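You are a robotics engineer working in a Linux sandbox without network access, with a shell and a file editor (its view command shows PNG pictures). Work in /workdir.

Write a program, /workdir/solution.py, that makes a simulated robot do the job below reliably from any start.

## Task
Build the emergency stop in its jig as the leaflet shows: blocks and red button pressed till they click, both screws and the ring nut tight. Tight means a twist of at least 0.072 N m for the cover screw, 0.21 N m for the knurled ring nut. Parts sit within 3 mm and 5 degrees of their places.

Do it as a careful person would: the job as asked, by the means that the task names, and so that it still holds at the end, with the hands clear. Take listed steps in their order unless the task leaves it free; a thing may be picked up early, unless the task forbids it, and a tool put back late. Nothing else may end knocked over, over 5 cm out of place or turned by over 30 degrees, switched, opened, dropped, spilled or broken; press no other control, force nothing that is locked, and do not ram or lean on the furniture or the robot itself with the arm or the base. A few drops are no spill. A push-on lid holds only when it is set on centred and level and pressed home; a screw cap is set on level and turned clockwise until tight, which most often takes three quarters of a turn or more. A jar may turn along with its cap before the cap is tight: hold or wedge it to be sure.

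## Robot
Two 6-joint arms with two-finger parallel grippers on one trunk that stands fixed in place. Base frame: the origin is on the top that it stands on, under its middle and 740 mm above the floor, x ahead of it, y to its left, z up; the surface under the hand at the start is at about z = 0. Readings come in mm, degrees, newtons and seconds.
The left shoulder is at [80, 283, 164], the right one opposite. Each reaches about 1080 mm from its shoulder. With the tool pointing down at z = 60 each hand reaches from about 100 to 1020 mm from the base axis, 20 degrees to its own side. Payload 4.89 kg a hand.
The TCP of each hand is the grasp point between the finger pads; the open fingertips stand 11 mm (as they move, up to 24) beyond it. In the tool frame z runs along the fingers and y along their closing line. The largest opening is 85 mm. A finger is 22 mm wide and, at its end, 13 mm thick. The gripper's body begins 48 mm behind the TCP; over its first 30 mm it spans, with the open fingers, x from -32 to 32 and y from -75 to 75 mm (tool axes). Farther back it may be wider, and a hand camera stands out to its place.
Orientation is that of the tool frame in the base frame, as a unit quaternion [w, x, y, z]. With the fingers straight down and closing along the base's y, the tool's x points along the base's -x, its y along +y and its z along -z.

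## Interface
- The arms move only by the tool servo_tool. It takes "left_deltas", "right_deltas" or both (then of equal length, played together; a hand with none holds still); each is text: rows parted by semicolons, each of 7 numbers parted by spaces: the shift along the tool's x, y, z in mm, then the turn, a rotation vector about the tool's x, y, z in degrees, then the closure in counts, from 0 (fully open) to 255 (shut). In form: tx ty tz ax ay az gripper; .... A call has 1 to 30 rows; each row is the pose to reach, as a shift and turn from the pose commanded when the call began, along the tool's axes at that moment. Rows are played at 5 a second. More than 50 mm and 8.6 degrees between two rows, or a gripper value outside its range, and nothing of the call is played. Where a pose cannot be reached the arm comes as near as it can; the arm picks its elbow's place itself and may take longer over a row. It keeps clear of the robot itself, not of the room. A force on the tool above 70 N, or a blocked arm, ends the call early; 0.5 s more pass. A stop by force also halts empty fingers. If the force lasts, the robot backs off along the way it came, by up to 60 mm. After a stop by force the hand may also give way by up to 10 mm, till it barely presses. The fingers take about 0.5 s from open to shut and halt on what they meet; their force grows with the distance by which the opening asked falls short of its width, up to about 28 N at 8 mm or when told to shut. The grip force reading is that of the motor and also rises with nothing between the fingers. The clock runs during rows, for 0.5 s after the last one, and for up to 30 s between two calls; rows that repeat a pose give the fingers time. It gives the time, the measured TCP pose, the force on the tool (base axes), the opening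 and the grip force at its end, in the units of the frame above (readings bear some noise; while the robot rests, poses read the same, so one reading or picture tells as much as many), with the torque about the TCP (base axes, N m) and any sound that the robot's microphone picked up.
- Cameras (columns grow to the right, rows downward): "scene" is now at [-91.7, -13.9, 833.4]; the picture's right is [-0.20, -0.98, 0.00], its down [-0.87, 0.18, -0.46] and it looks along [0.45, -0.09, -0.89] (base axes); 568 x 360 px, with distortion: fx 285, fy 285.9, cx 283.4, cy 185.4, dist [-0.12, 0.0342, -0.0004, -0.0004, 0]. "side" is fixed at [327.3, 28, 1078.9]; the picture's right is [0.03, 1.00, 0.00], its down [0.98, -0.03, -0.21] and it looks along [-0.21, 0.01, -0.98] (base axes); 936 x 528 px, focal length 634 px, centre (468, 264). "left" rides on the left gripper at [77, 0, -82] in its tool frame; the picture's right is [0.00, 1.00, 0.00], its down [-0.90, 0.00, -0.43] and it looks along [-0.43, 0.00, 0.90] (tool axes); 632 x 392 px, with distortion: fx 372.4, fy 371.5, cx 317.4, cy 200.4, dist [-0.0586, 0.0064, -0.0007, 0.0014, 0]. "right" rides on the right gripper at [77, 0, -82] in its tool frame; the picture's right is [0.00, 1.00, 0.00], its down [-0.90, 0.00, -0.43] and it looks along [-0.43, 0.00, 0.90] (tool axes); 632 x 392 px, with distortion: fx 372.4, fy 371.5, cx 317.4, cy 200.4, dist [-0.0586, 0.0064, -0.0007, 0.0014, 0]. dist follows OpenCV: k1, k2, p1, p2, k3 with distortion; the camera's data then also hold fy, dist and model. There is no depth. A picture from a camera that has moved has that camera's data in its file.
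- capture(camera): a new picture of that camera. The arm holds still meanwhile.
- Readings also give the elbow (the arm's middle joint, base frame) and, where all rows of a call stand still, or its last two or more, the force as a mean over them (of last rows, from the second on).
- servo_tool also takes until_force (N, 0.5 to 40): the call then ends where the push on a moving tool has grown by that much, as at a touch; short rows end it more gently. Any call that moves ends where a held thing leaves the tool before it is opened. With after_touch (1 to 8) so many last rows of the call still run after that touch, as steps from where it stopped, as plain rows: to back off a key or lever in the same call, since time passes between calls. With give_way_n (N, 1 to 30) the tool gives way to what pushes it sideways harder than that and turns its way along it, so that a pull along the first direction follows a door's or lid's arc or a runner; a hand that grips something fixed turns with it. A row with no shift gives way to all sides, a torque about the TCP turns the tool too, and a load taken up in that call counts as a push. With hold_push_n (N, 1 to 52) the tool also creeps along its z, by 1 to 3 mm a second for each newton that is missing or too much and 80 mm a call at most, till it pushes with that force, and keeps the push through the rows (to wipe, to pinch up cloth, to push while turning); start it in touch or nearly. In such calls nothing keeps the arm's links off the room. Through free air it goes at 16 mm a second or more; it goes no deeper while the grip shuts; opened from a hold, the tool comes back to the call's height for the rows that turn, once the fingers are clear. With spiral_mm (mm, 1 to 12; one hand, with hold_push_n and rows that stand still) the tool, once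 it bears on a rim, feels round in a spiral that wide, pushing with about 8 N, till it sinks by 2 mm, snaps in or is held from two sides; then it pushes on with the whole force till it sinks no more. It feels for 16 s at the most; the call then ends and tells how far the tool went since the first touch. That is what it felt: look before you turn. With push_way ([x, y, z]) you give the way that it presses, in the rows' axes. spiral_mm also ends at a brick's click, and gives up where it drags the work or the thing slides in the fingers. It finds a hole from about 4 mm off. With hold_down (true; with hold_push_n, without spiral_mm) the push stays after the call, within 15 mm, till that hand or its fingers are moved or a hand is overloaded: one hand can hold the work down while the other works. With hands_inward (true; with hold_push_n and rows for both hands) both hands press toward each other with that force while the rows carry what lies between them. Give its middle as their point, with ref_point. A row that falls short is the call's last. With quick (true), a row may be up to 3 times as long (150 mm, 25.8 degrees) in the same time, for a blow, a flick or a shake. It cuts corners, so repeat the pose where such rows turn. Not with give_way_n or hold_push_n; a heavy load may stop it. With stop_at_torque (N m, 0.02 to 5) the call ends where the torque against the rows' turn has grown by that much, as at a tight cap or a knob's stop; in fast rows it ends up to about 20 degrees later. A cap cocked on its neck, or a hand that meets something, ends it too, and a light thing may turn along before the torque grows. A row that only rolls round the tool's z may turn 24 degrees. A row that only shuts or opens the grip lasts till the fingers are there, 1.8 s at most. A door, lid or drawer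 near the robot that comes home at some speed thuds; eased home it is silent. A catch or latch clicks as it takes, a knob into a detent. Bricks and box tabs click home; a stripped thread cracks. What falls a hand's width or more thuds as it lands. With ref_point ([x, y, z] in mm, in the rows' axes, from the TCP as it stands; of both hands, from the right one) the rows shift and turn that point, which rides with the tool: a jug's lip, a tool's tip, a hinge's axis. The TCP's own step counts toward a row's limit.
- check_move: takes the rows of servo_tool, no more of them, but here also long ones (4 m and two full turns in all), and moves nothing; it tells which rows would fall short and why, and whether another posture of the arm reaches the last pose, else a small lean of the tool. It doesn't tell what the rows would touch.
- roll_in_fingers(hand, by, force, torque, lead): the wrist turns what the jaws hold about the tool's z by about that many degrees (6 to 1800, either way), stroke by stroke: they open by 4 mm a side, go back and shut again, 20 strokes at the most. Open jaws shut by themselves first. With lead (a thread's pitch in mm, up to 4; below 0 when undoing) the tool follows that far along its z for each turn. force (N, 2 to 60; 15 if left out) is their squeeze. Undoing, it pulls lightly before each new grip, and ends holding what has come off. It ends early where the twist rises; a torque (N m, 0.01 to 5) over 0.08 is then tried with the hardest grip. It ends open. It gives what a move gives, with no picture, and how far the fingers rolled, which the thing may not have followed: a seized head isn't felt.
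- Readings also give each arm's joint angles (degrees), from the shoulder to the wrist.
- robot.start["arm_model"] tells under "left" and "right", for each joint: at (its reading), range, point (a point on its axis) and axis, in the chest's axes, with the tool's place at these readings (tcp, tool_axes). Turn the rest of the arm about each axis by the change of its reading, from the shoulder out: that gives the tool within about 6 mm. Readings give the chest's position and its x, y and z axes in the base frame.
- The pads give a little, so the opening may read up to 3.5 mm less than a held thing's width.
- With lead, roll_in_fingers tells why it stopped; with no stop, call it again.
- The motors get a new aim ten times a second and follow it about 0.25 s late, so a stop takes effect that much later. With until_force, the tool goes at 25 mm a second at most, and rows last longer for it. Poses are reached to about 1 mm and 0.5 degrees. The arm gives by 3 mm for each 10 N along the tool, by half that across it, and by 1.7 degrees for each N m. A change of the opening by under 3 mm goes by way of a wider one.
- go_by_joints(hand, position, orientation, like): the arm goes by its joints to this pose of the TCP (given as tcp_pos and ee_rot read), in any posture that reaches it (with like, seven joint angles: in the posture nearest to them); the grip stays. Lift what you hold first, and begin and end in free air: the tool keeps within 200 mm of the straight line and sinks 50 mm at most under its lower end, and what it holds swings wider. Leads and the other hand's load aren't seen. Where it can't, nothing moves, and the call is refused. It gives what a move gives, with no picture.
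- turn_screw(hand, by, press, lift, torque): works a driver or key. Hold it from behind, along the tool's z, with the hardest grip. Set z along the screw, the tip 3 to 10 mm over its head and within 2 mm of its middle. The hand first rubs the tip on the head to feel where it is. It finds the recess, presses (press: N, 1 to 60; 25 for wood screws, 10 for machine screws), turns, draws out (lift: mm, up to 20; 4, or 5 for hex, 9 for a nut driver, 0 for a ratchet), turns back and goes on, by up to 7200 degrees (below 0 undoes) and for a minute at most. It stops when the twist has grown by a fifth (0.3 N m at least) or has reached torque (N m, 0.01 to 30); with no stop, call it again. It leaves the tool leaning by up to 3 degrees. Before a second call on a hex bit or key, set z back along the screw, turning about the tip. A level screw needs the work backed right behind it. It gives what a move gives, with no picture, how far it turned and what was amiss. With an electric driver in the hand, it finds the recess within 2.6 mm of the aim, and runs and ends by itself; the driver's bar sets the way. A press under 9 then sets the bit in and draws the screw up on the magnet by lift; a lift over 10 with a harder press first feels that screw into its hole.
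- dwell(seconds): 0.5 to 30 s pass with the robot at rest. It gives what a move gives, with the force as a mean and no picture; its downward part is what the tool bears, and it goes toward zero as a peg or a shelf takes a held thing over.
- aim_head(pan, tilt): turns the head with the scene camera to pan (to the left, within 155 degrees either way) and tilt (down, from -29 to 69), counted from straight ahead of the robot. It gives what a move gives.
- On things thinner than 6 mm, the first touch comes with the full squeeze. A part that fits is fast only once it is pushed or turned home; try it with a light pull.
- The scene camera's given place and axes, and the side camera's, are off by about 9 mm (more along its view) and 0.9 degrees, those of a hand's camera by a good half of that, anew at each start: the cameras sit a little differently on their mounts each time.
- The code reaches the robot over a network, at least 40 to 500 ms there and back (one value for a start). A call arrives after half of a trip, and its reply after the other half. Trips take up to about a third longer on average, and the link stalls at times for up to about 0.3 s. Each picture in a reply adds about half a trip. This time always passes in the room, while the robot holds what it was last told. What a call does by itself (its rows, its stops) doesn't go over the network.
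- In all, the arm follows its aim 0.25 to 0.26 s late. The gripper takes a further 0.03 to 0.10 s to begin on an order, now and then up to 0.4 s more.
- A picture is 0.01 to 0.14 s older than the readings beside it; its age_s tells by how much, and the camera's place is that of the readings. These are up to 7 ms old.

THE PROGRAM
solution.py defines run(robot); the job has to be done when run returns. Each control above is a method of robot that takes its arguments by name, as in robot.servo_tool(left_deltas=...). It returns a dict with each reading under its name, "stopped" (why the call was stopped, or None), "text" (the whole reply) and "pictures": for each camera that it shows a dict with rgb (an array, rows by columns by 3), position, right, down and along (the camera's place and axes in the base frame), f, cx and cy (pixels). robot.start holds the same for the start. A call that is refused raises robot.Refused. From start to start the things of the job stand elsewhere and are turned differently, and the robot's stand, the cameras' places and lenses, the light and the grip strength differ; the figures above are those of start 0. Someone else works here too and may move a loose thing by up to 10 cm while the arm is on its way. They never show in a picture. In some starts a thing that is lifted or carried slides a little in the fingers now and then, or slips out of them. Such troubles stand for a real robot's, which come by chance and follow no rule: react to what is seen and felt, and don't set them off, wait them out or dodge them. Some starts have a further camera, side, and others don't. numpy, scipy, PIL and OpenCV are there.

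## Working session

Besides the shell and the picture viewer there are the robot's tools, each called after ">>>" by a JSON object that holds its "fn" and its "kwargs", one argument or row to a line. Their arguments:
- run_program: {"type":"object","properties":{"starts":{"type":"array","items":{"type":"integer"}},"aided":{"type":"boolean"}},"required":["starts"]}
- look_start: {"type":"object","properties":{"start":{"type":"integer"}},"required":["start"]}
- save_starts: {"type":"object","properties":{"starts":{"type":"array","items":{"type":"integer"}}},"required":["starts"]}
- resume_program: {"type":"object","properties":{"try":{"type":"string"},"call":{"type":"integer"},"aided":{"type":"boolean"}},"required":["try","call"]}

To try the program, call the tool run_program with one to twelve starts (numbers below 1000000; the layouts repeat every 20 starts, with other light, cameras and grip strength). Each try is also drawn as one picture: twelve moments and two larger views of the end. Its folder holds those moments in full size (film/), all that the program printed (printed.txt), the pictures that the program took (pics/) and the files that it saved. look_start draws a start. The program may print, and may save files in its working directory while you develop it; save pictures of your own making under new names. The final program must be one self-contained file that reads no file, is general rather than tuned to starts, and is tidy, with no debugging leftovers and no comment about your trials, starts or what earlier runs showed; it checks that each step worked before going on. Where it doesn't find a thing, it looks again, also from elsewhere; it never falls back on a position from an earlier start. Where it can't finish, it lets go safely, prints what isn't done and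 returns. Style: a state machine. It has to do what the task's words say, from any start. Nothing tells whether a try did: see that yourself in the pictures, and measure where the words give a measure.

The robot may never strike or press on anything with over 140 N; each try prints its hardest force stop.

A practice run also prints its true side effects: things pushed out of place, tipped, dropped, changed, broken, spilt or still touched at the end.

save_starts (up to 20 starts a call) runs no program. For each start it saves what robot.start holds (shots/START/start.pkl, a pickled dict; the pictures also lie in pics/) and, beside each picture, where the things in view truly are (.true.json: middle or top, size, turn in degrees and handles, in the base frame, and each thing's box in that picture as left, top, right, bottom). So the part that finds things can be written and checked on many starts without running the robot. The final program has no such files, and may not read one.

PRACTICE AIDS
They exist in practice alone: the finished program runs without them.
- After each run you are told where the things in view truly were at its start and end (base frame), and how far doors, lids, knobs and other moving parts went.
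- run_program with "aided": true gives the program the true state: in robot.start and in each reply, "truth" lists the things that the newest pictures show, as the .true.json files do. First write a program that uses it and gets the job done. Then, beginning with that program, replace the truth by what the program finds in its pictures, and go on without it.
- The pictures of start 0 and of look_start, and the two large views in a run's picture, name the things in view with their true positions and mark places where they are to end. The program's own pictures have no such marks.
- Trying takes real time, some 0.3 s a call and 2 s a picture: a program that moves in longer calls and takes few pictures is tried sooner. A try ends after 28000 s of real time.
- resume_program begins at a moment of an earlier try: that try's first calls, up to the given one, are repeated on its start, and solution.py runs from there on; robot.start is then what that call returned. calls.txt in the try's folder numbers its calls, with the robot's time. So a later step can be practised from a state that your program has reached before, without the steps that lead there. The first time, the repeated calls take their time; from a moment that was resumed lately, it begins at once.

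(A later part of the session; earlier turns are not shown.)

```bash
cd /workdir; cat src/h_hands.py src/i_driver.py
```

```text
# ---------------------------------------------------------------- handling

@dataclass
class Seat:
    """Where a part goes, in the case's frame, and what it meets on the way there."""
    pose: Pose
    rim: float              # it bears this far above the seat if it misses the opening
    hover: float            # from this far above the seat it is lined up
    push: float             # how hard it is pressed in
    clicks: bool = False
    thread: float = 0.0     # it stops this far above the seat till it is screwed down


def scatter(count, pitch=0.6):
    """Level offsets that spread evenly round an aim, nearest first."""
    return [pitch * math.sqrt(k) * toward(137.5 * k) for k in range(count)]


class Hands:
    """Takes things, sets them down and fits them into the case."""

    def __init__(self, rig, scout, case):
        self.rig, self.scout, self.case = rig, scout, case

    def take(self, thing, ending):
        """Picks the thing up so that it can be brought to its end; gives the grip, or None if there is none."""
        shunned = []
        for _ in range(8):
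            if thing.pose is None:
                self.scout.locate(thing)
            grip, planned = choose_grip(self.scout.free_arms(), thing, ending, shunned), thing.pose
            if grip is None:
                return None
            arm = grip.arm
            arm.opening = grip.opening
            if not succeeds(arm.travel, grip.hover, [grip.tool]):
                shunned.append(grip)
                continue
            view = arm.look()
            self.scout.confirm(view, thing)
            if (thing.pose is None or norm(thing.middle - planned.apply(thing.shape.middle)) > 5
                    or thing.pose.angle_to(planned) > 8 or self.scout.neighbour_moved(view, thing)):
                continue
            if self.grasp(thing, replace(grip, tool=thing.pose @ planned.inv() @ grip.tool)):
                return grip
            shunned.append(grip)
        raise Failed(f"the {thing.name} could not be picked up")

    def grasp(self, thing, grip):
        """From the hover down to the thing and up again with it; tells whether it is in the hand."""
        arm, thing.home = grip.arm, thing.home or thing.pose
        if self.close_on(arm, thing, grip.tool, grip.width, grip.tool.inv() @ thing.pose):
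            arm.line(arm.aim.raised(45), 10)
            return True
        arm.open(grip.opening)
        arm.line(grip.hover)
        return False

    @staticmethod
    def close_on(arm, thing, tool, width, held):
        """Feels its way to the tool pose and shuts; tells whether the fingers have met that width."""
        if arm.touch(tool, 4):
            return False
        arm.settle(tool)
        miss = tool.inv().apply(arm.pose.p) * (1, 0, 1)
        arm.open(0)
        if not -3.5 < arm.width - width < 2.5:
            return False
        arm.load = Load(thing, held.shifted(-miss), arm.width, tool)
        return True

    def fetch(self, thing, ending):
        """Like take, but a thing that lies badly is first set down elsewhere."""
        for _ in range(3):
            grip = self.take(thing, ending)
            if grip:
                return grip
            grip = self.take(thing, ending_at(resting_places(self.rig, thing)))
            if grip is None:
                break
            self.set_down(grip.arm, grip.end @ grip.arm.load.pose)
            thing.ground = 0.0
        self.scout.disbelieve(thing)
        raise Failed(f"no hand can bring the {thing.name} to its place")

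    @staticmethod
    def measure_load(arm):
        """Looks how the thing sits in the fingers; gives the view."""
        view, load = arm.look(), arm.load
        arm.check_load()
        load.pose = fit_held(view, load.thing.shape, load.pose)[0]
        return view

    def set_down(self, arm, pose):
        """Brings the load to this pose, lowers it till it bears and lets go."""
        arm.travel((pose @ arm.load.pose.inv()).raised(45))
        self.measure_load(arm)
        end = pose @ arm.load.pose.inv()
        if not arm.touch(end.raised(8)):
            arm.touch(end.raised(-4), step=1.5)
        self.let_go(arm)

    @staticmethod
    def let_go(arm, back=50.0):
        load, arm.load = arm.load, None
        load.thing.pose = arm.pose @ load.pose
        arm.open(load.width + 9)
        arm.back_off(back)

    def assembly(self):
        """The shape of the case with what has been fitted to it."""
        shape = CASE
        for part in self.rig.things:
            if part.fitted:
                shape = shape.carrying(part.shape, self.case.pose.inv() @ part.pose)
        return shape

    def line_up(self, arm):
        """Measures the load and the case in one picture; gives the case's pose as this hand sees it."""
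        view, load = self.measure_load(arm), arm.load
        held = Thing(load.thing.name, load.thing.shape, view.tool @ load.pose)
        sighting = Sighting(view, self.assembly(), lambda x: (view.pose, slid(self.case.pose, x)), [held])
        x, agreement = best_fit(sighting, (0.4, 0.4, 0.3), [np.zeros(3)])
        return slid(self.case.pose, x) if agreement > 0.4 else self.case.pose

    def insert(self, arm, seat, place):
        """Lowers the load into its seat (place: the seat's pose, turned the way that the hand holds it).
        Where it bears on the rim, it is lifted and tried a little aside."""
        arm.travel((self.case.pose @ place @ arm.load.pose.inv()).raised(seat.hover))
        for _ in range(4):
            end = self.line_up(arm) @ place @ arm.load.pose.inv()
            arm.line(end.raised(seat.hover))
            clear = end.raised(seat.rim + 3)
            if arm.touch(clear):
                clear = clear.at_height(arm.aim.p[2] + 3)
            for offset in scatter(8):
                arm.line(arm.aim.at_height(clear.p[2]), 6)
                arm.line(clear.shifted(offset))
                if self.press_in(arm, seat, end.p[2] + seat.thread):
                    return
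            arm.line(arm.aim.at_height(end.p[2] + seat.hover), 6)
        raise Failed(f"the {arm.load.thing.name} does not go into its place")

    def press_in(self, arm, seat, bottom):
        """Presses the load straight down, harder once it is past the rim; tells whether it has got home."""
        clicks = self.rig.clicks
        for push in (seat.push, 2 * seat.push):
            arm.touch(arm.aim.at_height(bottom - 3 - 0.4 * push), push, 1.5)
            height = arm.pose.p[2] - bottom
            if self.rig.clicks > clicks if seat.clicks else height < 2.5:
                return True
            if height + seat.thread > seat.rim - 2.5:
                break
        return False

    def stand_over(self, point, opening):
        """Brings an open hand upright to the point, with room to roll; gives the arm and its pose."""
        tool = tool_spheres(opening)
        options = [(cost, arm, pose) for arm in self.scout.free_arms()
                   for pose, cost in turning_poses(arm, point, tool)[:2]]
        for _, arm, pose in sorted(options, key=lambda option: option[0]):
            arm.opening = opening
            if succeeds(arm.travel, pose.raised(45), [pose.turned(a * UP) for a in (-90, 0, 90)]):
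                if not arm.touch(pose.raised(3), 4):
                    return arm, pose
                arm.line(pose.raised(45))
        raise Failed("no hand can stand upright over the thread")

    def screw_down(self, part, point, width, pitch, turns, torque):
        """Rolls a screw or nut down with the fingers, by so many turns at the most;
        tells whether the twist has twice stopped them at the same place."""
        arm, pose = self.stand_over(point, width + 10)
        rolled, stops = 0.0, []
        while rolled < 360 * turns and len(stops) < 2:
            arm.settle(pose)
            reply = self.rig.call("roll_in_fingers", hand=arm.hand, by=360, force=15, torque=torque, lead=pitch)
            arm.take_aim()
            arm.open(width + 10)
            rolled += reply["fingers rolled"]
            stops = stops[:reply["fingers rolled"] < 45] + [reply["stopped"]] * bool(reply["stopped"])
        arm.line(pose.raised(55))
        if stops and "nothing" in stops[-1]:
            raise Missing(part)
        return len(stops) == 2 and "twist" in stops[-1]


# ------------------------------------------------------------- screwdriver

FROM_BEHIND = Pose(vec(0, 0, 181.5), np.diag([1.0, -1.0, -1.0]))     # the driver in the hand that works it
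HANDLE = 33.0
STAND_OFF = 85.0        # from this far back a hand closes in on the driver in the other one
SCREW_TWIST = 0.15
STROKES = 10


class Screwdriver:
    """One hand lifts the driver from the bench, the other takes it from behind and works it."""

    def __init__(self, hands, thing, heads):
        self.hands, self.rig, self.thing, self.heads = hands, hands.rig, thing, heads
        self.lifted = None      # the load as it came off the bench

    @property
    def holder(self):
        return next((arm for arm in self.rig.arms.values() if arm.load and arm.load.thing is self.thing), None)

    def meeting(self, lifter, load):
        """The lifting hand's best pose for passing the driver on, and its cost."""
        worker, tool = lifter.partner, tool_spheres(HANDLE + 18)
        behind = [pointing_down([x, y, z], yaw - 90 * SIDE[worker.hand], 45) for x in (220, 300, 380)
                  for y in (-90, 0, 90) for z in (260, 340) for yaw in (0, 30, -30)]
        across = [q @ FROM_BEHIND @ load.pose.inv() for q in behind]
        costs = np.array([0.03 * norm(q.p - lifter.aim.p) + 2 * max(lean_of(q) - 50, 0) for q in across])
        for arm, poses in ((worker, behind), (lifter, across)):
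            costs += np.max([strain(arm, [q.shifted(-back * q.R[:, 2]) for q in poses], tool, [self.thing])
                             for back in (0, STAND_OFF)], axis=0)
        room = np.minimum(arms_gap(worker.body(behind, tool), lifter.body(across, tool), -5),
                          lifter.bench_room(across, tool_spheres(HANDLE, load)) - 2 * FREE_GAP)
        costs += np.where(room > 5, 3 * np.maximum(12 - room, 0), np.inf)
        return across[np.argmin(costs)], costs.min()

    def hold(self):
        """Gets the driver into the hand that is to work it; gives that arm."""
        if self.holder is None:
            self.lift()
        if self.holder.load.pose.R[2, 2] > -0.9:
            self.pass_on(self.holder, self.meeting(self.holder, self.holder.load)[0], FROM_BEHIND, HANDLE)
        return self.holder

    def lift(self):
        tool, work = tool_spheres(HANDLE), {}
        for arm in self.rig.arms.values():
            options = [turning_poses(arm, head + FROM_BEHIND.p, tool) for head in self.heads]
            work[arm] = 0.2 * sum(o[0][1] for o in options) if all(options) else np.inf

        def ending(arm, load):
            if work[arm.partner] == np.inf or abs(load.pose.R[2, 2]) > 0.3:
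                return None, np.inf
            end, cost = self.meeting(arm, load)
            return end, cost + work[arm.partner]

        arm = self.hands.fetch(self.thing, ending).arm
        self.lifted = replace(arm.load)

    def pass_on(self, giver, meeting, held, width):
        """Passes the driver to the other hand, which is to hold it at the pose held."""
        taker = giver.partner
        taker.opening = width + 18
        giver.travel(meeting)
        self.hands.measure_load(giver)
        tool = giver.pose @ giver.load.pose @ held.inv()
        back = tool.shifted(-STAND_OFF * tool.R[:, 2])
        taker.go(back)
        if not self.hands.close_on(taker, self.thing, tool, width, held):
            taker.open(width + 18)
            taker.line(back)
            raise Failed("the driver could not be passed from hand to hand")
        load, giver.load = giver.load, None
        giver.open(load.width + 22)
        giver.back_off(STAND_OFF)
        self.hands.measure_load(taker)

    def put_back(self):
        """Lays the driver down where it was found."""
        home = self.thing.home
        if self.holder is None:
            if self.thing.pose is None:
                self.hands.scout.locate(self.thing)
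            if norm(self.thing.middle - home.apply(DRIVER.middle)) < 25 and self.thing.pose.angle_to(home) < 15:
                return
            self.hands.fetch(self.thing, ending_at([(home, 0)]))
        elif self.holder.load.pose.R[2, 2] < -0.9:
            worker, held = self.holder, self.lifted.pose
            meeting = self.meeting(worker.partner, self.lifted)[0] @ held @ worker.load.pose.inv()
            self.pass_on(worker, meeting, held, self.lifted.width)
        self.hands.set_down(self.holder, home)

    def twist(self, arm):
        """The clockwise torque that the hand gives, as a mean of several readings."""
        torques = []
        for _ in range(5):
            self.rig.call("dwell", seconds=0.5)
            torques.append(arm.read("wrist_torque")[2])
        return float(np.mean(torques))

    def tighten(self, head):
        """Turns a screw (head: the top of its head, in the case's frame) till it is tight."""
        arm, case = self.hold(), self.hands.case

        def tool_at(point, yaw):
            """The pose with the tip at the point and the TCP right above it."""
            tip = arm.load.pose.p
            return pointing_down(point + norm(tip) * UP, yaw) @ Pose(0 * UP, turn(swing(tip, UP)))

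        options = turning_poses(arm, case.pose.apply(head) + FROM_BEHIND.p, tool_spheres(HANDLE))
        if not options:
            raise Failed("the driver cannot be brought over the screw")
        yaw = options[0][0].yaw + 180
        arm.travel(tool_at(case.pose.apply(head) + 22 * UP, yaw + 50), [options[0][0].turned(-90 * UP)])
        idle = self.twist(arm)
        for offset in scatter(STROKES, 0.4):
            point = self.hands.line_up(arm).apply(head) + offset
            arm.line(tool_at(point + 12 * UP, yaw + 50))
            tight = arm.touch(arm.aim.raised(-20), 3, 1.5) and self.turn(arm, idle)
            arm.line(arm.aim.raised(20), 6)
            if tight:
                return
            arm.line(tool_at(point + 20 * UP, yaw + 50))
        raise Failed("the driver gets no hold in the screw")

    def turn(self, arm, idle):
        """With the tip on the head: presses and turns clockwise; tells whether the twist has got there."""
        pressing = {"hold_push_n": 9, "push_way": list(-arm.aim.R[2])}
        start, left, slack = arm.aim, 140.0, True
        while left > 0:
            steps = np.arange(1, 31) * 2.0 if slack else np.arange(1, 3) * 2.0
            options = {"stop_at_torque": 0.07} if slack else {}
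            slack &= not arm.send([arm.aim.turned(-a * UP) for a in steps[steps <= left + 2]], **pressing, **options)
            left = 140 - start.angle_to(arm.aim) - 2
            twist = self.twist(arm) - idle
            slack &= twist < 0.05
            if twist > SCREW_TWIST:
                return True
        return False
```

```bash
cd /workdir; cat src/j_job.py; cat dev/harness.py
```

```text
# --------------------------------------------------------------------- job

class Step(Enum):
    SURVEY = "finding the jig"
    CALIBRATE = "calibrating the hand cameras"
    INVENTORY = "finding the parts"
    FIRST_CONTACT = "the first contact block"
    SECOND_CONTACT = "the second contact block"
    TERMINAL = "the terminal block"
    COVER = "the cover"
    FIRST_SCREW = "setting in the first screw"
    RUN_FIRST_SCREW = "running the first screw down"
    SECOND_SCREW = "setting in the second screw"
    RUN_SECOND_SCREW = "running the second screw down"
    TIGHTEN_FIRST_SCREW = "tightening the first screw"
    TIGHTEN_SECOND_SCREW = "tightening the second screw"
    RETURN_DRIVER = "putting the screwdriver back"
    RING = "the legend ring"
    NUT = "setting on the ring nut"
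    TIGHTEN_NUT = "tightening the ring nut"
    BUTTON = "the red button"
    INSPECT = "the last look at the switch"
    DONE = "done"


PARTS = {   # name: (shape, seat)
    "first contact block": (CONTACT, Seat(upright(9, 0, 10, 90), rim=6, hover=52, push=12, clicks=True)),
    "second contact block": (CONTACT, Seat(upright(-9, 0, 10, 90), rim=6, hover=52, push=12, clicks=True)),
    "terminal block": (TERMINAL, Seat(upright(31, 0, 10, 90), rim=6, hover=52, push=12, clicks=True)),
    "cover": (COVER, Seat(upright(z=30), rim=4, hover=40, push=10)),
    "first screw": (SCREW, Seat(upright(49, 0, 24), rim=40, hover=54, push=3, thread=10)),
    "second screw": (SCREW, Seat(upright(-49, 0, 24), rim=40, hover=54, push=3, thread=10)),
    "legend ring": (RING, Seat(upright(z=64), rim=16, hover=32, push=4)),
    "ring nut": (NUT, Seat(upright(z=68), rim=12, hover=28, push=5, thread=4.5)),
    "red button": (BUTTON, Seat(upright(z=67.5), rim=12.5, hover=28, push=16, clicks=True)),
}
ATTEMPTS = 4
FINGER_TWIST, NUT_TWIST = 0.07, 0.32


class Job:
    """The state machine: a step that fails is tried again after the hands have been made safe."""

    def __init__(self, robot):
        self.jig, self.case = Thing("jig", JIG), Thing("case", CASE)
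        self.tray, self.driver = Thing("tray", TRAY), Thing("screwdriver", DRIVER)
        self.parts = {name: Thing(name, shape) for name, (shape, _) in PARTS.items()}
        self.rig = Rig(robot, [self.jig, self.case, self.tray, self.driver, *self.parts.values()])
        self.scout = Scout(self.rig)
        self.hands = Hands(self.rig, self.scout, self.case)
        self.screwdriver, self.views = None, []
        self.step = Step.SURVEY
        self.actions = {
            Step.SURVEY: (self.survey,),
            Step.CALIBRATE: (self.calibrate,),
            Step.INVENTORY: (self.inventory,),
            Step.FIRST_CONTACT: (self.fit, "first contact block"),
            Step.SECOND_CONTACT: (self.fit, "second contact block"),
            Step.TERMINAL: (self.fit, "terminal block"),
            Step.COVER: (self.fit, "cover"),
            Step.FIRST_SCREW: (self.fit, "first screw"),
            Step.RUN_FIRST_SCREW: (self.run_down, "first screw"),
            Step.SECOND_SCREW: (self.fit, "second screw"),
            Step.RUN_SECOND_SCREW: (self.run_down, "second screw"),
            Step.TIGHTEN_FIRST_SCREW: (self.tighten_screw, "first screw"),
            Step.TIGHTEN_SECOND_SCREW: (self.tighten_screw, "second screw"),
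            Step.RETURN_DRIVER: (self.return_driver,),
            Step.RING: (self.fit, "legend ring"),
            Step.NUT: (self.fit, "ring nut"),
            Step.TIGHTEN_NUT: (self.tighten_nut,),
            Step.BUTTON: (self.fit, "red button"),
            Step.INSPECT: (self.inspect,),
        }

    def act(self):
        """Does the work of the present step."""
        action, *arguments = self.actions[self.step]
        action(*arguments)

    def run(self):
        steps, failures = list(Step), Counter()
        while self.step is not Step.DONE and failures[self.step] < ATTEMPTS:
            try:
                self.act()
            except Failed as failure:
                print(f"Trouble with {self.step.value}: {failure}")
                failures[self.step] += 1
                self.make_safe()
                if isinstance(failure, Missing):
                    failure.part.lose(failure.part.middle)
                    self.step = next(s for s, a in self.actions.items() if a == (self.fit, failure.part.name))
            else:
                self.step = steps[steps.index(self.step) + 1]
        self.withdraw()
        if self.step is Step.DONE:
            print("The emergency stop is built.")
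        else:
            print("Not done: " + ", ".join(step.value for step in steps[steps.index(self.step):-1]) + ".")

    def make_safe(self):
        """Empties the hands: what they hold goes back to where it was taken."""
        for arm in self.rig.arms.values():
            try:
                if arm.load and arm.load.thing is self.driver:
                    self.screwdriver.put_back()
                elif arm.load:
                    self.hands.set_down(arm, arm.load.origin @ arm.load.pose)
            except Failed as failure:
                print(f"Trouble with emptying the {arm.hand} hand: {failure}")

    def withdraw(self):
        """Lets go of everything and takes the hands up, clear of the work."""
        for arm in self.rig.arms.values():
            try:
                if arm.load:
                    arm.touch(arm.aim.at_height(0))
                    self.hands.let_go(arm)
                arm.opening = max(arm.opening, 30.0)
                if arm.aim.p[2] < 250:
                    arm.go(arm.aim.at_height(250))
            except Failed as failure:
                print(f"Trouble with withdrawing the {arm.hand} hand: {failure}")

    # The steps.

    def survey(self):
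        for arm in self.rig.arms.values():
            arm.line(arm.aim.at_height(430), 40)
        self.views = []
        for view in self.scout.overviews():
            self.views.append(view)
            if len(self.views) >= 4 and self.scout.spot(self.views, self.jig) and self.place_leaflet(15.0):
                self.rig.floor, self.jig.doubt = 70.0, 15.0
                return
        raise Failed("the jig or the leaflet is nowhere to be seen")

    def place_leaflet(self, doubt):
        pose = find_leaflet(self.views, self.jig)
        if pose is not None:
            back = pose.turned(180 * UP, pose.apply(LEAFLET.solids[0].z1 * UP))
            self.rig.things[:] = [t for t in self.rig.things if t.shape is not LEAFLET]
            self.rig.things += [Thing("leaflet", LEAFLET, side, doubt=doubt) for side in (pose, back)]
        return pose is not None

    def calibrate(self):
        (self.jig.pose, ways), (_, others) = [self.scout.calibrate(arm, self.jig) for arm in self.rig.arms.values()]
        (one, _), (other, _) = max(zip(ways, others), key=lambda pair: pair[0][1] + pair[1][1])
        self.case.pose = one.turned(wrap(other.yaw - one.yaw) / 2 * UP).shifted((other.p - one.p) / 2)
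        self.jig.doubt = 0.0

    def inventory(self):
        self.place_leaflet(5.0)
        things = [t for t in (self.tray, self.driver, *self.parts.values()) if t.shape is not SCREW]
        for thing in things:
            if thing.pose is None:
                self.scout.spot(self.views, thing)
        for thing in things:
            if thing.pose is None:
                self.scout.locate(thing)
        screws = [t for t in self.parts.values() if t.shape is SCREW]
        for view in self.scout.closeups(self.tray.middle):
            if all([screw.pose is not None or self.scout.spot([view], screw, self.tray.middle) for screw in screws]):
                break
        self.rig.floor, self.views = 0.0, []

    def fit(self, name):
        """Takes a part, sets it into its place and lets go."""
        part, seat = self.parts[name], PARTS[name][1]
        if part.fitted:
            return self.check_seated(name)
        if part.pose is None:
            self.scout.locate(part)
        yaws = range(0, 360, int(part.shape.period) or 30)
        seats = [(self.case.pose @ seat.pose @ upright(yaw=yaw), 0.0) for yaw in yaws]
        if part.shape is RING:      # its lettering keeps its direction if it can
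            seats = [(q, 60.0) for q, _ in seats] + [(Pose(seats[0][0].p, turn(part.pose.yaw * UP)), 0.0)]
        grip = self.hands.fetch(part, ending_at([(q.raised(seat.thread + 1), c) for q, c in seats], seat.thread > 0))
        arm = grip.arm
        yaw = (self.case.pose.inv() @ grip.end @ arm.load.pose).yaw - seat.pose.yaw
        self.hands.insert(arm, seat, seat.pose @ upright(yaw=yaw - wrap(yaw, 180) if part.shape.period else yaw))
        try:
            self.hands.let_go(arm)
        finally:
            part.pose, part.doubt, part.fitted = self.case.pose @ seat.pose, 0.0, True
        if not seat.thread:
            self.check_seated(name, arm)

    def check_seated(self, name, arm=None):
        """Looks whether a part stands at the height of its seat."""
        part = self.parts[name]
        covers = [self.case] + [t for t in self.parts.values() if t.fitted and t is not part]
        for view in itertools.chain([arm.look()] if arm else [], self.scout.closeups(part.middle, (170, 220))):
            height, agreement = fit_height(view, part.shape, part.pose, covers)
            if agreement > 0.45 and abs(height) < 2:
                return
        raise Failed(f"the {name} is not seen in its seat")

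    def run_down(self, name):
        screw = self.parts[name]
        self.hands.screw_down(screw, screw.pose.apply(66.5 * UP), 9, 0.8, 7, FINGER_TWIST)

    def tighten_screw(self, name):
        heads = {n: seat.pose.apply(44 * UP) for n, (shape, seat) in PARTS.items() if shape is SCREW}
        if self.screwdriver is None:
            self.screwdriver = Screwdriver(self.hands, self.driver, self.case.pose.apply(list(heads.values())))
        self.screwdriver.tighten(heads[name])

    def return_driver(self):
        self.screwdriver.put_back()

    def tighten_nut(self):
        nut = self.parts["ring nut"]
        if not self.hands.screw_down(nut, nut.pose.apply(29 * UP), 32, 1.5, 6, NUT_TWIST):
            raise Failed("the ring nut does not get tight")

    def inspect(self):
        for name in ("cover", "red button"):
            self.check_seated(name)


def run(robot):
    Job(robot).run()


# ---- development harness
import pickle,time,traceback,os,sys
np.set_printoptions(precision=1,suppress=True,linewidth=200)
LOG=open('log.txt','w'); T0=time.time(); N=[0]; PIC=[0]; JOB=[None]; TRUTH={}
def log(*a):
    import builtins; builtins.print(*a,file=LOG,flush=True)
_print=print
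def print(*a): _print(*a); log('PRINT',*a)
def tyaw(q): return round(bearing((turn(-swing(-UP,q.R[:,2]))@q.R@DOWNWARD)[:,0]))
def extra(o):
    skip=('left_','right_','chest','head','t:','left joints','right joints','taken','truth')
    return ' | '.join(l[:260] for l in o['text'].split('\n') if l and not l.startswith(skip))
_call=Rig.call
def call(self,control,**kw):
    N[0]+=1
    try: o=_call(self,control,**kw)
    except Blocked as e: log('  REFUSED',e,kw); raise
    h=kw.get('hand') or kw.get('camera') or next((h for h in SIDE if h+'_deltas' in kw),None)
    if control=='capture':
        PIC[0]+=1; a=self.arms[h]
        pickle.dump(dict(hand=h,picture=o['pictures'][h],truth=o.get('truth'),mount=(a.mount.p,a.mount.R),load=a.load and (a.load.thing.name,a.load.pose.p,a.load.pose.R),readings={k:v for k,v in self.readings.items() if k not in('pictures','truth','arm_model')}),open(f'p{PIC[0]:03d}.pkl','wb'))
        TRUTH['now']=o.get('truth') or []
        log(f'  #{N[0]} pic p{PIC[0]:03d} {h}')
    elif h:
        a=self.arms[h]; q=a.pose; opt={k:v for k,v in kw.items() if not k.endswith('deltas') and k not in('hand','push_way')}
        log(f"  #{N[0]} t{o['t']:.0f} {control[:5]} {h[0]} n{kw.get(h+'_deltas','').count(';')+1} {q.p} y{tyaw(q)} l{lean_of(q):.1f} F{a.force} w{a.width} g{a.read('gripper_force'):.0f}",opt or '',extra(o))
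    return o
Rig.call=call
NAMES={'contact':'contact block','terminal':'terminal block','cover':'switch cover','screw ':'cover screw','ring nut':'nut','legend':'legend','button':'button','screwdriver':'driver'}
def truth_of(name,near):
    key=next((v for k,v in NAMES.items() if k in name+' '),name)
    C=[t for t in TRUTH.get('now',[]) if key in t['name'] and not(key=='screw' and 'driver' in t['name'])]
    if not C: return ''
    t=min(C,key=lambda t:norm(np.array(t['centre'])-near)); return f"TRUE {np.array(t['centre'])} y{t['yaw']} t{t.get('tilt')} err {near-np.array(t['centre'])}"
def wrapfn(owner,name,after):
    f=getattr(owner,name) if owner else globals()[name]
    def g(*a,**k):
        r=f(*a,**k); after(r,*a,**k); return r
    if owner: setattr(owner,name,g)
    else: globals()[name]=g
def _spot(r,self,views,thing,near=None): log(' spot',thing.name,r and (thing.middle,round(thing.pose.yaw),round(thing.pose.tilt)))
wrapfn(Scout,'spot',_spot)
def _finds(r,self,views,thing,near=None):
    if near is None or r==[] and False: log('  finds',thing.name,[(round(f.overlap,2),round(f.agreement,2)) for f in r[:3]])
wrapfn(Scout,'finds',_finds)
def _conf(r,self,view,thing): log(' confirm',thing.name,thing.pose and f'{thing.middle} y{thing.pose.yaw:.1f} t{thing.pose.tilt:.0f} {truth_of(thing.name,thing.middle)}')
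wrapfn(Scout,'confirm',_conf)
wrapfn(Scout,'neighbour_moved',lambda r,*a: r and log(' NEIGHBOUR MOVED'))
def _held(r,view,shape,pose):
    t=view.arm.load.thing; w=view.tool@r[0]
    log(f' held {t.name} d{r[0].apply(shape.middle)-pose.apply(shape.middle)} rot{rotvec_of(r[0].R@pose.R.T)} a{r[1]:.2f} at{r[0].p} tilt {w.tilt:.1f}',truth_of(t.name,w.apply(shape.middle)))
wrapfn(None,'fit_held',_held)
wrapfn(None,'fit_height',lambda r,*a: log(f' height {r[0]:.1f} a{r[1]:.2f}'))
wrapfn(Hands,'line_up',lambda r,self,arm: log(' case',np.round(r.p-self.case.pose.p,2).tolist(),round(r.yaw-self.case.pose.yaw,2)))
def _grip(g,arms,thing,*a): log(' grip',thing.name,g and f'{g.arm.hand} y{tyaw(g.tool)} l{lean_of(g.tool):.0f} w{g.width} o{g.opening} c{g.cost:.0f} end {g.end.p} y{tyaw(g.end)} l{lean_of(g.end):.0f}')
wrapfn(None,'choose_grip',_grip)
wrapfn(Screwdriver,'twist',lambda r,self,arm: log(f' twist {r:.3f} F{arm.force}',[t['yaw'] for t in self.rig.readings.get('truth',[]) if 'cover screw' in t['name']]))
wrapfn(Scout,'calibrate',lambda r,self,arm,jig: log(' calib',arm.hand,arm.mount.p,r[0].p,[(round(q.yaw,1),round(a,2)) for q,a in r[1]]))
_succeeds=succeeds
def succeeds(move,*a):
    try: move(*a)
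    except Blocked as e: log('  blocked:',e); return False
    return True
SHAPES=dict(JIG=JIG,CASE=CASE,TRAY=TRAY,CONTACT=CONTACT,TERMINAL=TERMINAL,COVER=COVER,SCREW=SCREW,RING=RING,NUT=NUT,BUTTON=BUTTON,DRIVER=DRIVER,LEAFLET=LEAFLET)
CLASSES=[Pose,Solid,Shape,Thing,View,Load,Arm,Rig,Scout,Hands,Screwdriver,Job]
class Pk(pickle.Pickler):
    def persistent_id(s,o):
        for k,v in SHAPES.items():
            if o is v: return k
        for c in CLASSES:
            if o is c: return c.__name__
        if isinstance(o,type(JOB[0].act)): return repr(o.__name__)
        if isinstance(o,Step): return 'Step.'+o.name
        if o is JOB[0].rig.robot: return 'robot'
def load_job(f,robot):
    class U(pickle.Unpickler):
        def persistent_load(s,k): return robot if k=='robot' else eval(k)
    return U(open(f,'rb')).load()
_act=Job.act
def act(self):
    log(f"STEP {self.step.name} call {N[0]} t{self.rig.readings['t']:.0f} real {time.time()-T0:.0f}")
    if self.step.name==globals().get('STOP_AT'): raise SystemExit
    if not self.views:
        r=self.rig.readings; self.rig.readings={k:v for k,v in r.items() if k!='pictures'}
        Pk(open(f'job_{N[0]:04d}_{self.step.name}.pkl','wb')).dump(self)
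    _act(self)
Job.act=act
def run(robot):
    if globals().get('RESUME'):
        job=load_job(RESUME,robot); job.rig.readings.update(robot.start); job.actions={k:(getattr(job,a[0]),*a[1:]) for k,a in job.actions.items()}; [a.take_aim() for a in job.rig.arms.values()]; N[0]=int(os.path.basename(RESUME).split('_')[1])
    else: job=Job(robot); pickle.dump(robot.start,open('start.pkl','wb'))
    JOB[0]=job
    try: job.run()
    except SystemExit: pass
    except Exception: log(traceback.format_exc()); _print(traceback.format_exc()[-400:])
    log(f"END call {N[0]} t{job.rig.readings['t']:.0f} real {time.time()-T0:.0f}")
_press=Hands.press_in
def press_in(self,arm,seat,bottom):
    l=arm.load; goal=self.case.pose@seat.pose; e0=(arm.pose@l.pose).p-goal.p
    r=_press(self,arm,seat,bottom); e=(arm.pose@l.pose).p-goal.p
    log(f' TAP {l.thing.name} {r} from {e0} to {e} tool{arm.pose.R.T@(e*(1-UP))}')
    return r
Hands.press_in=press_in
```

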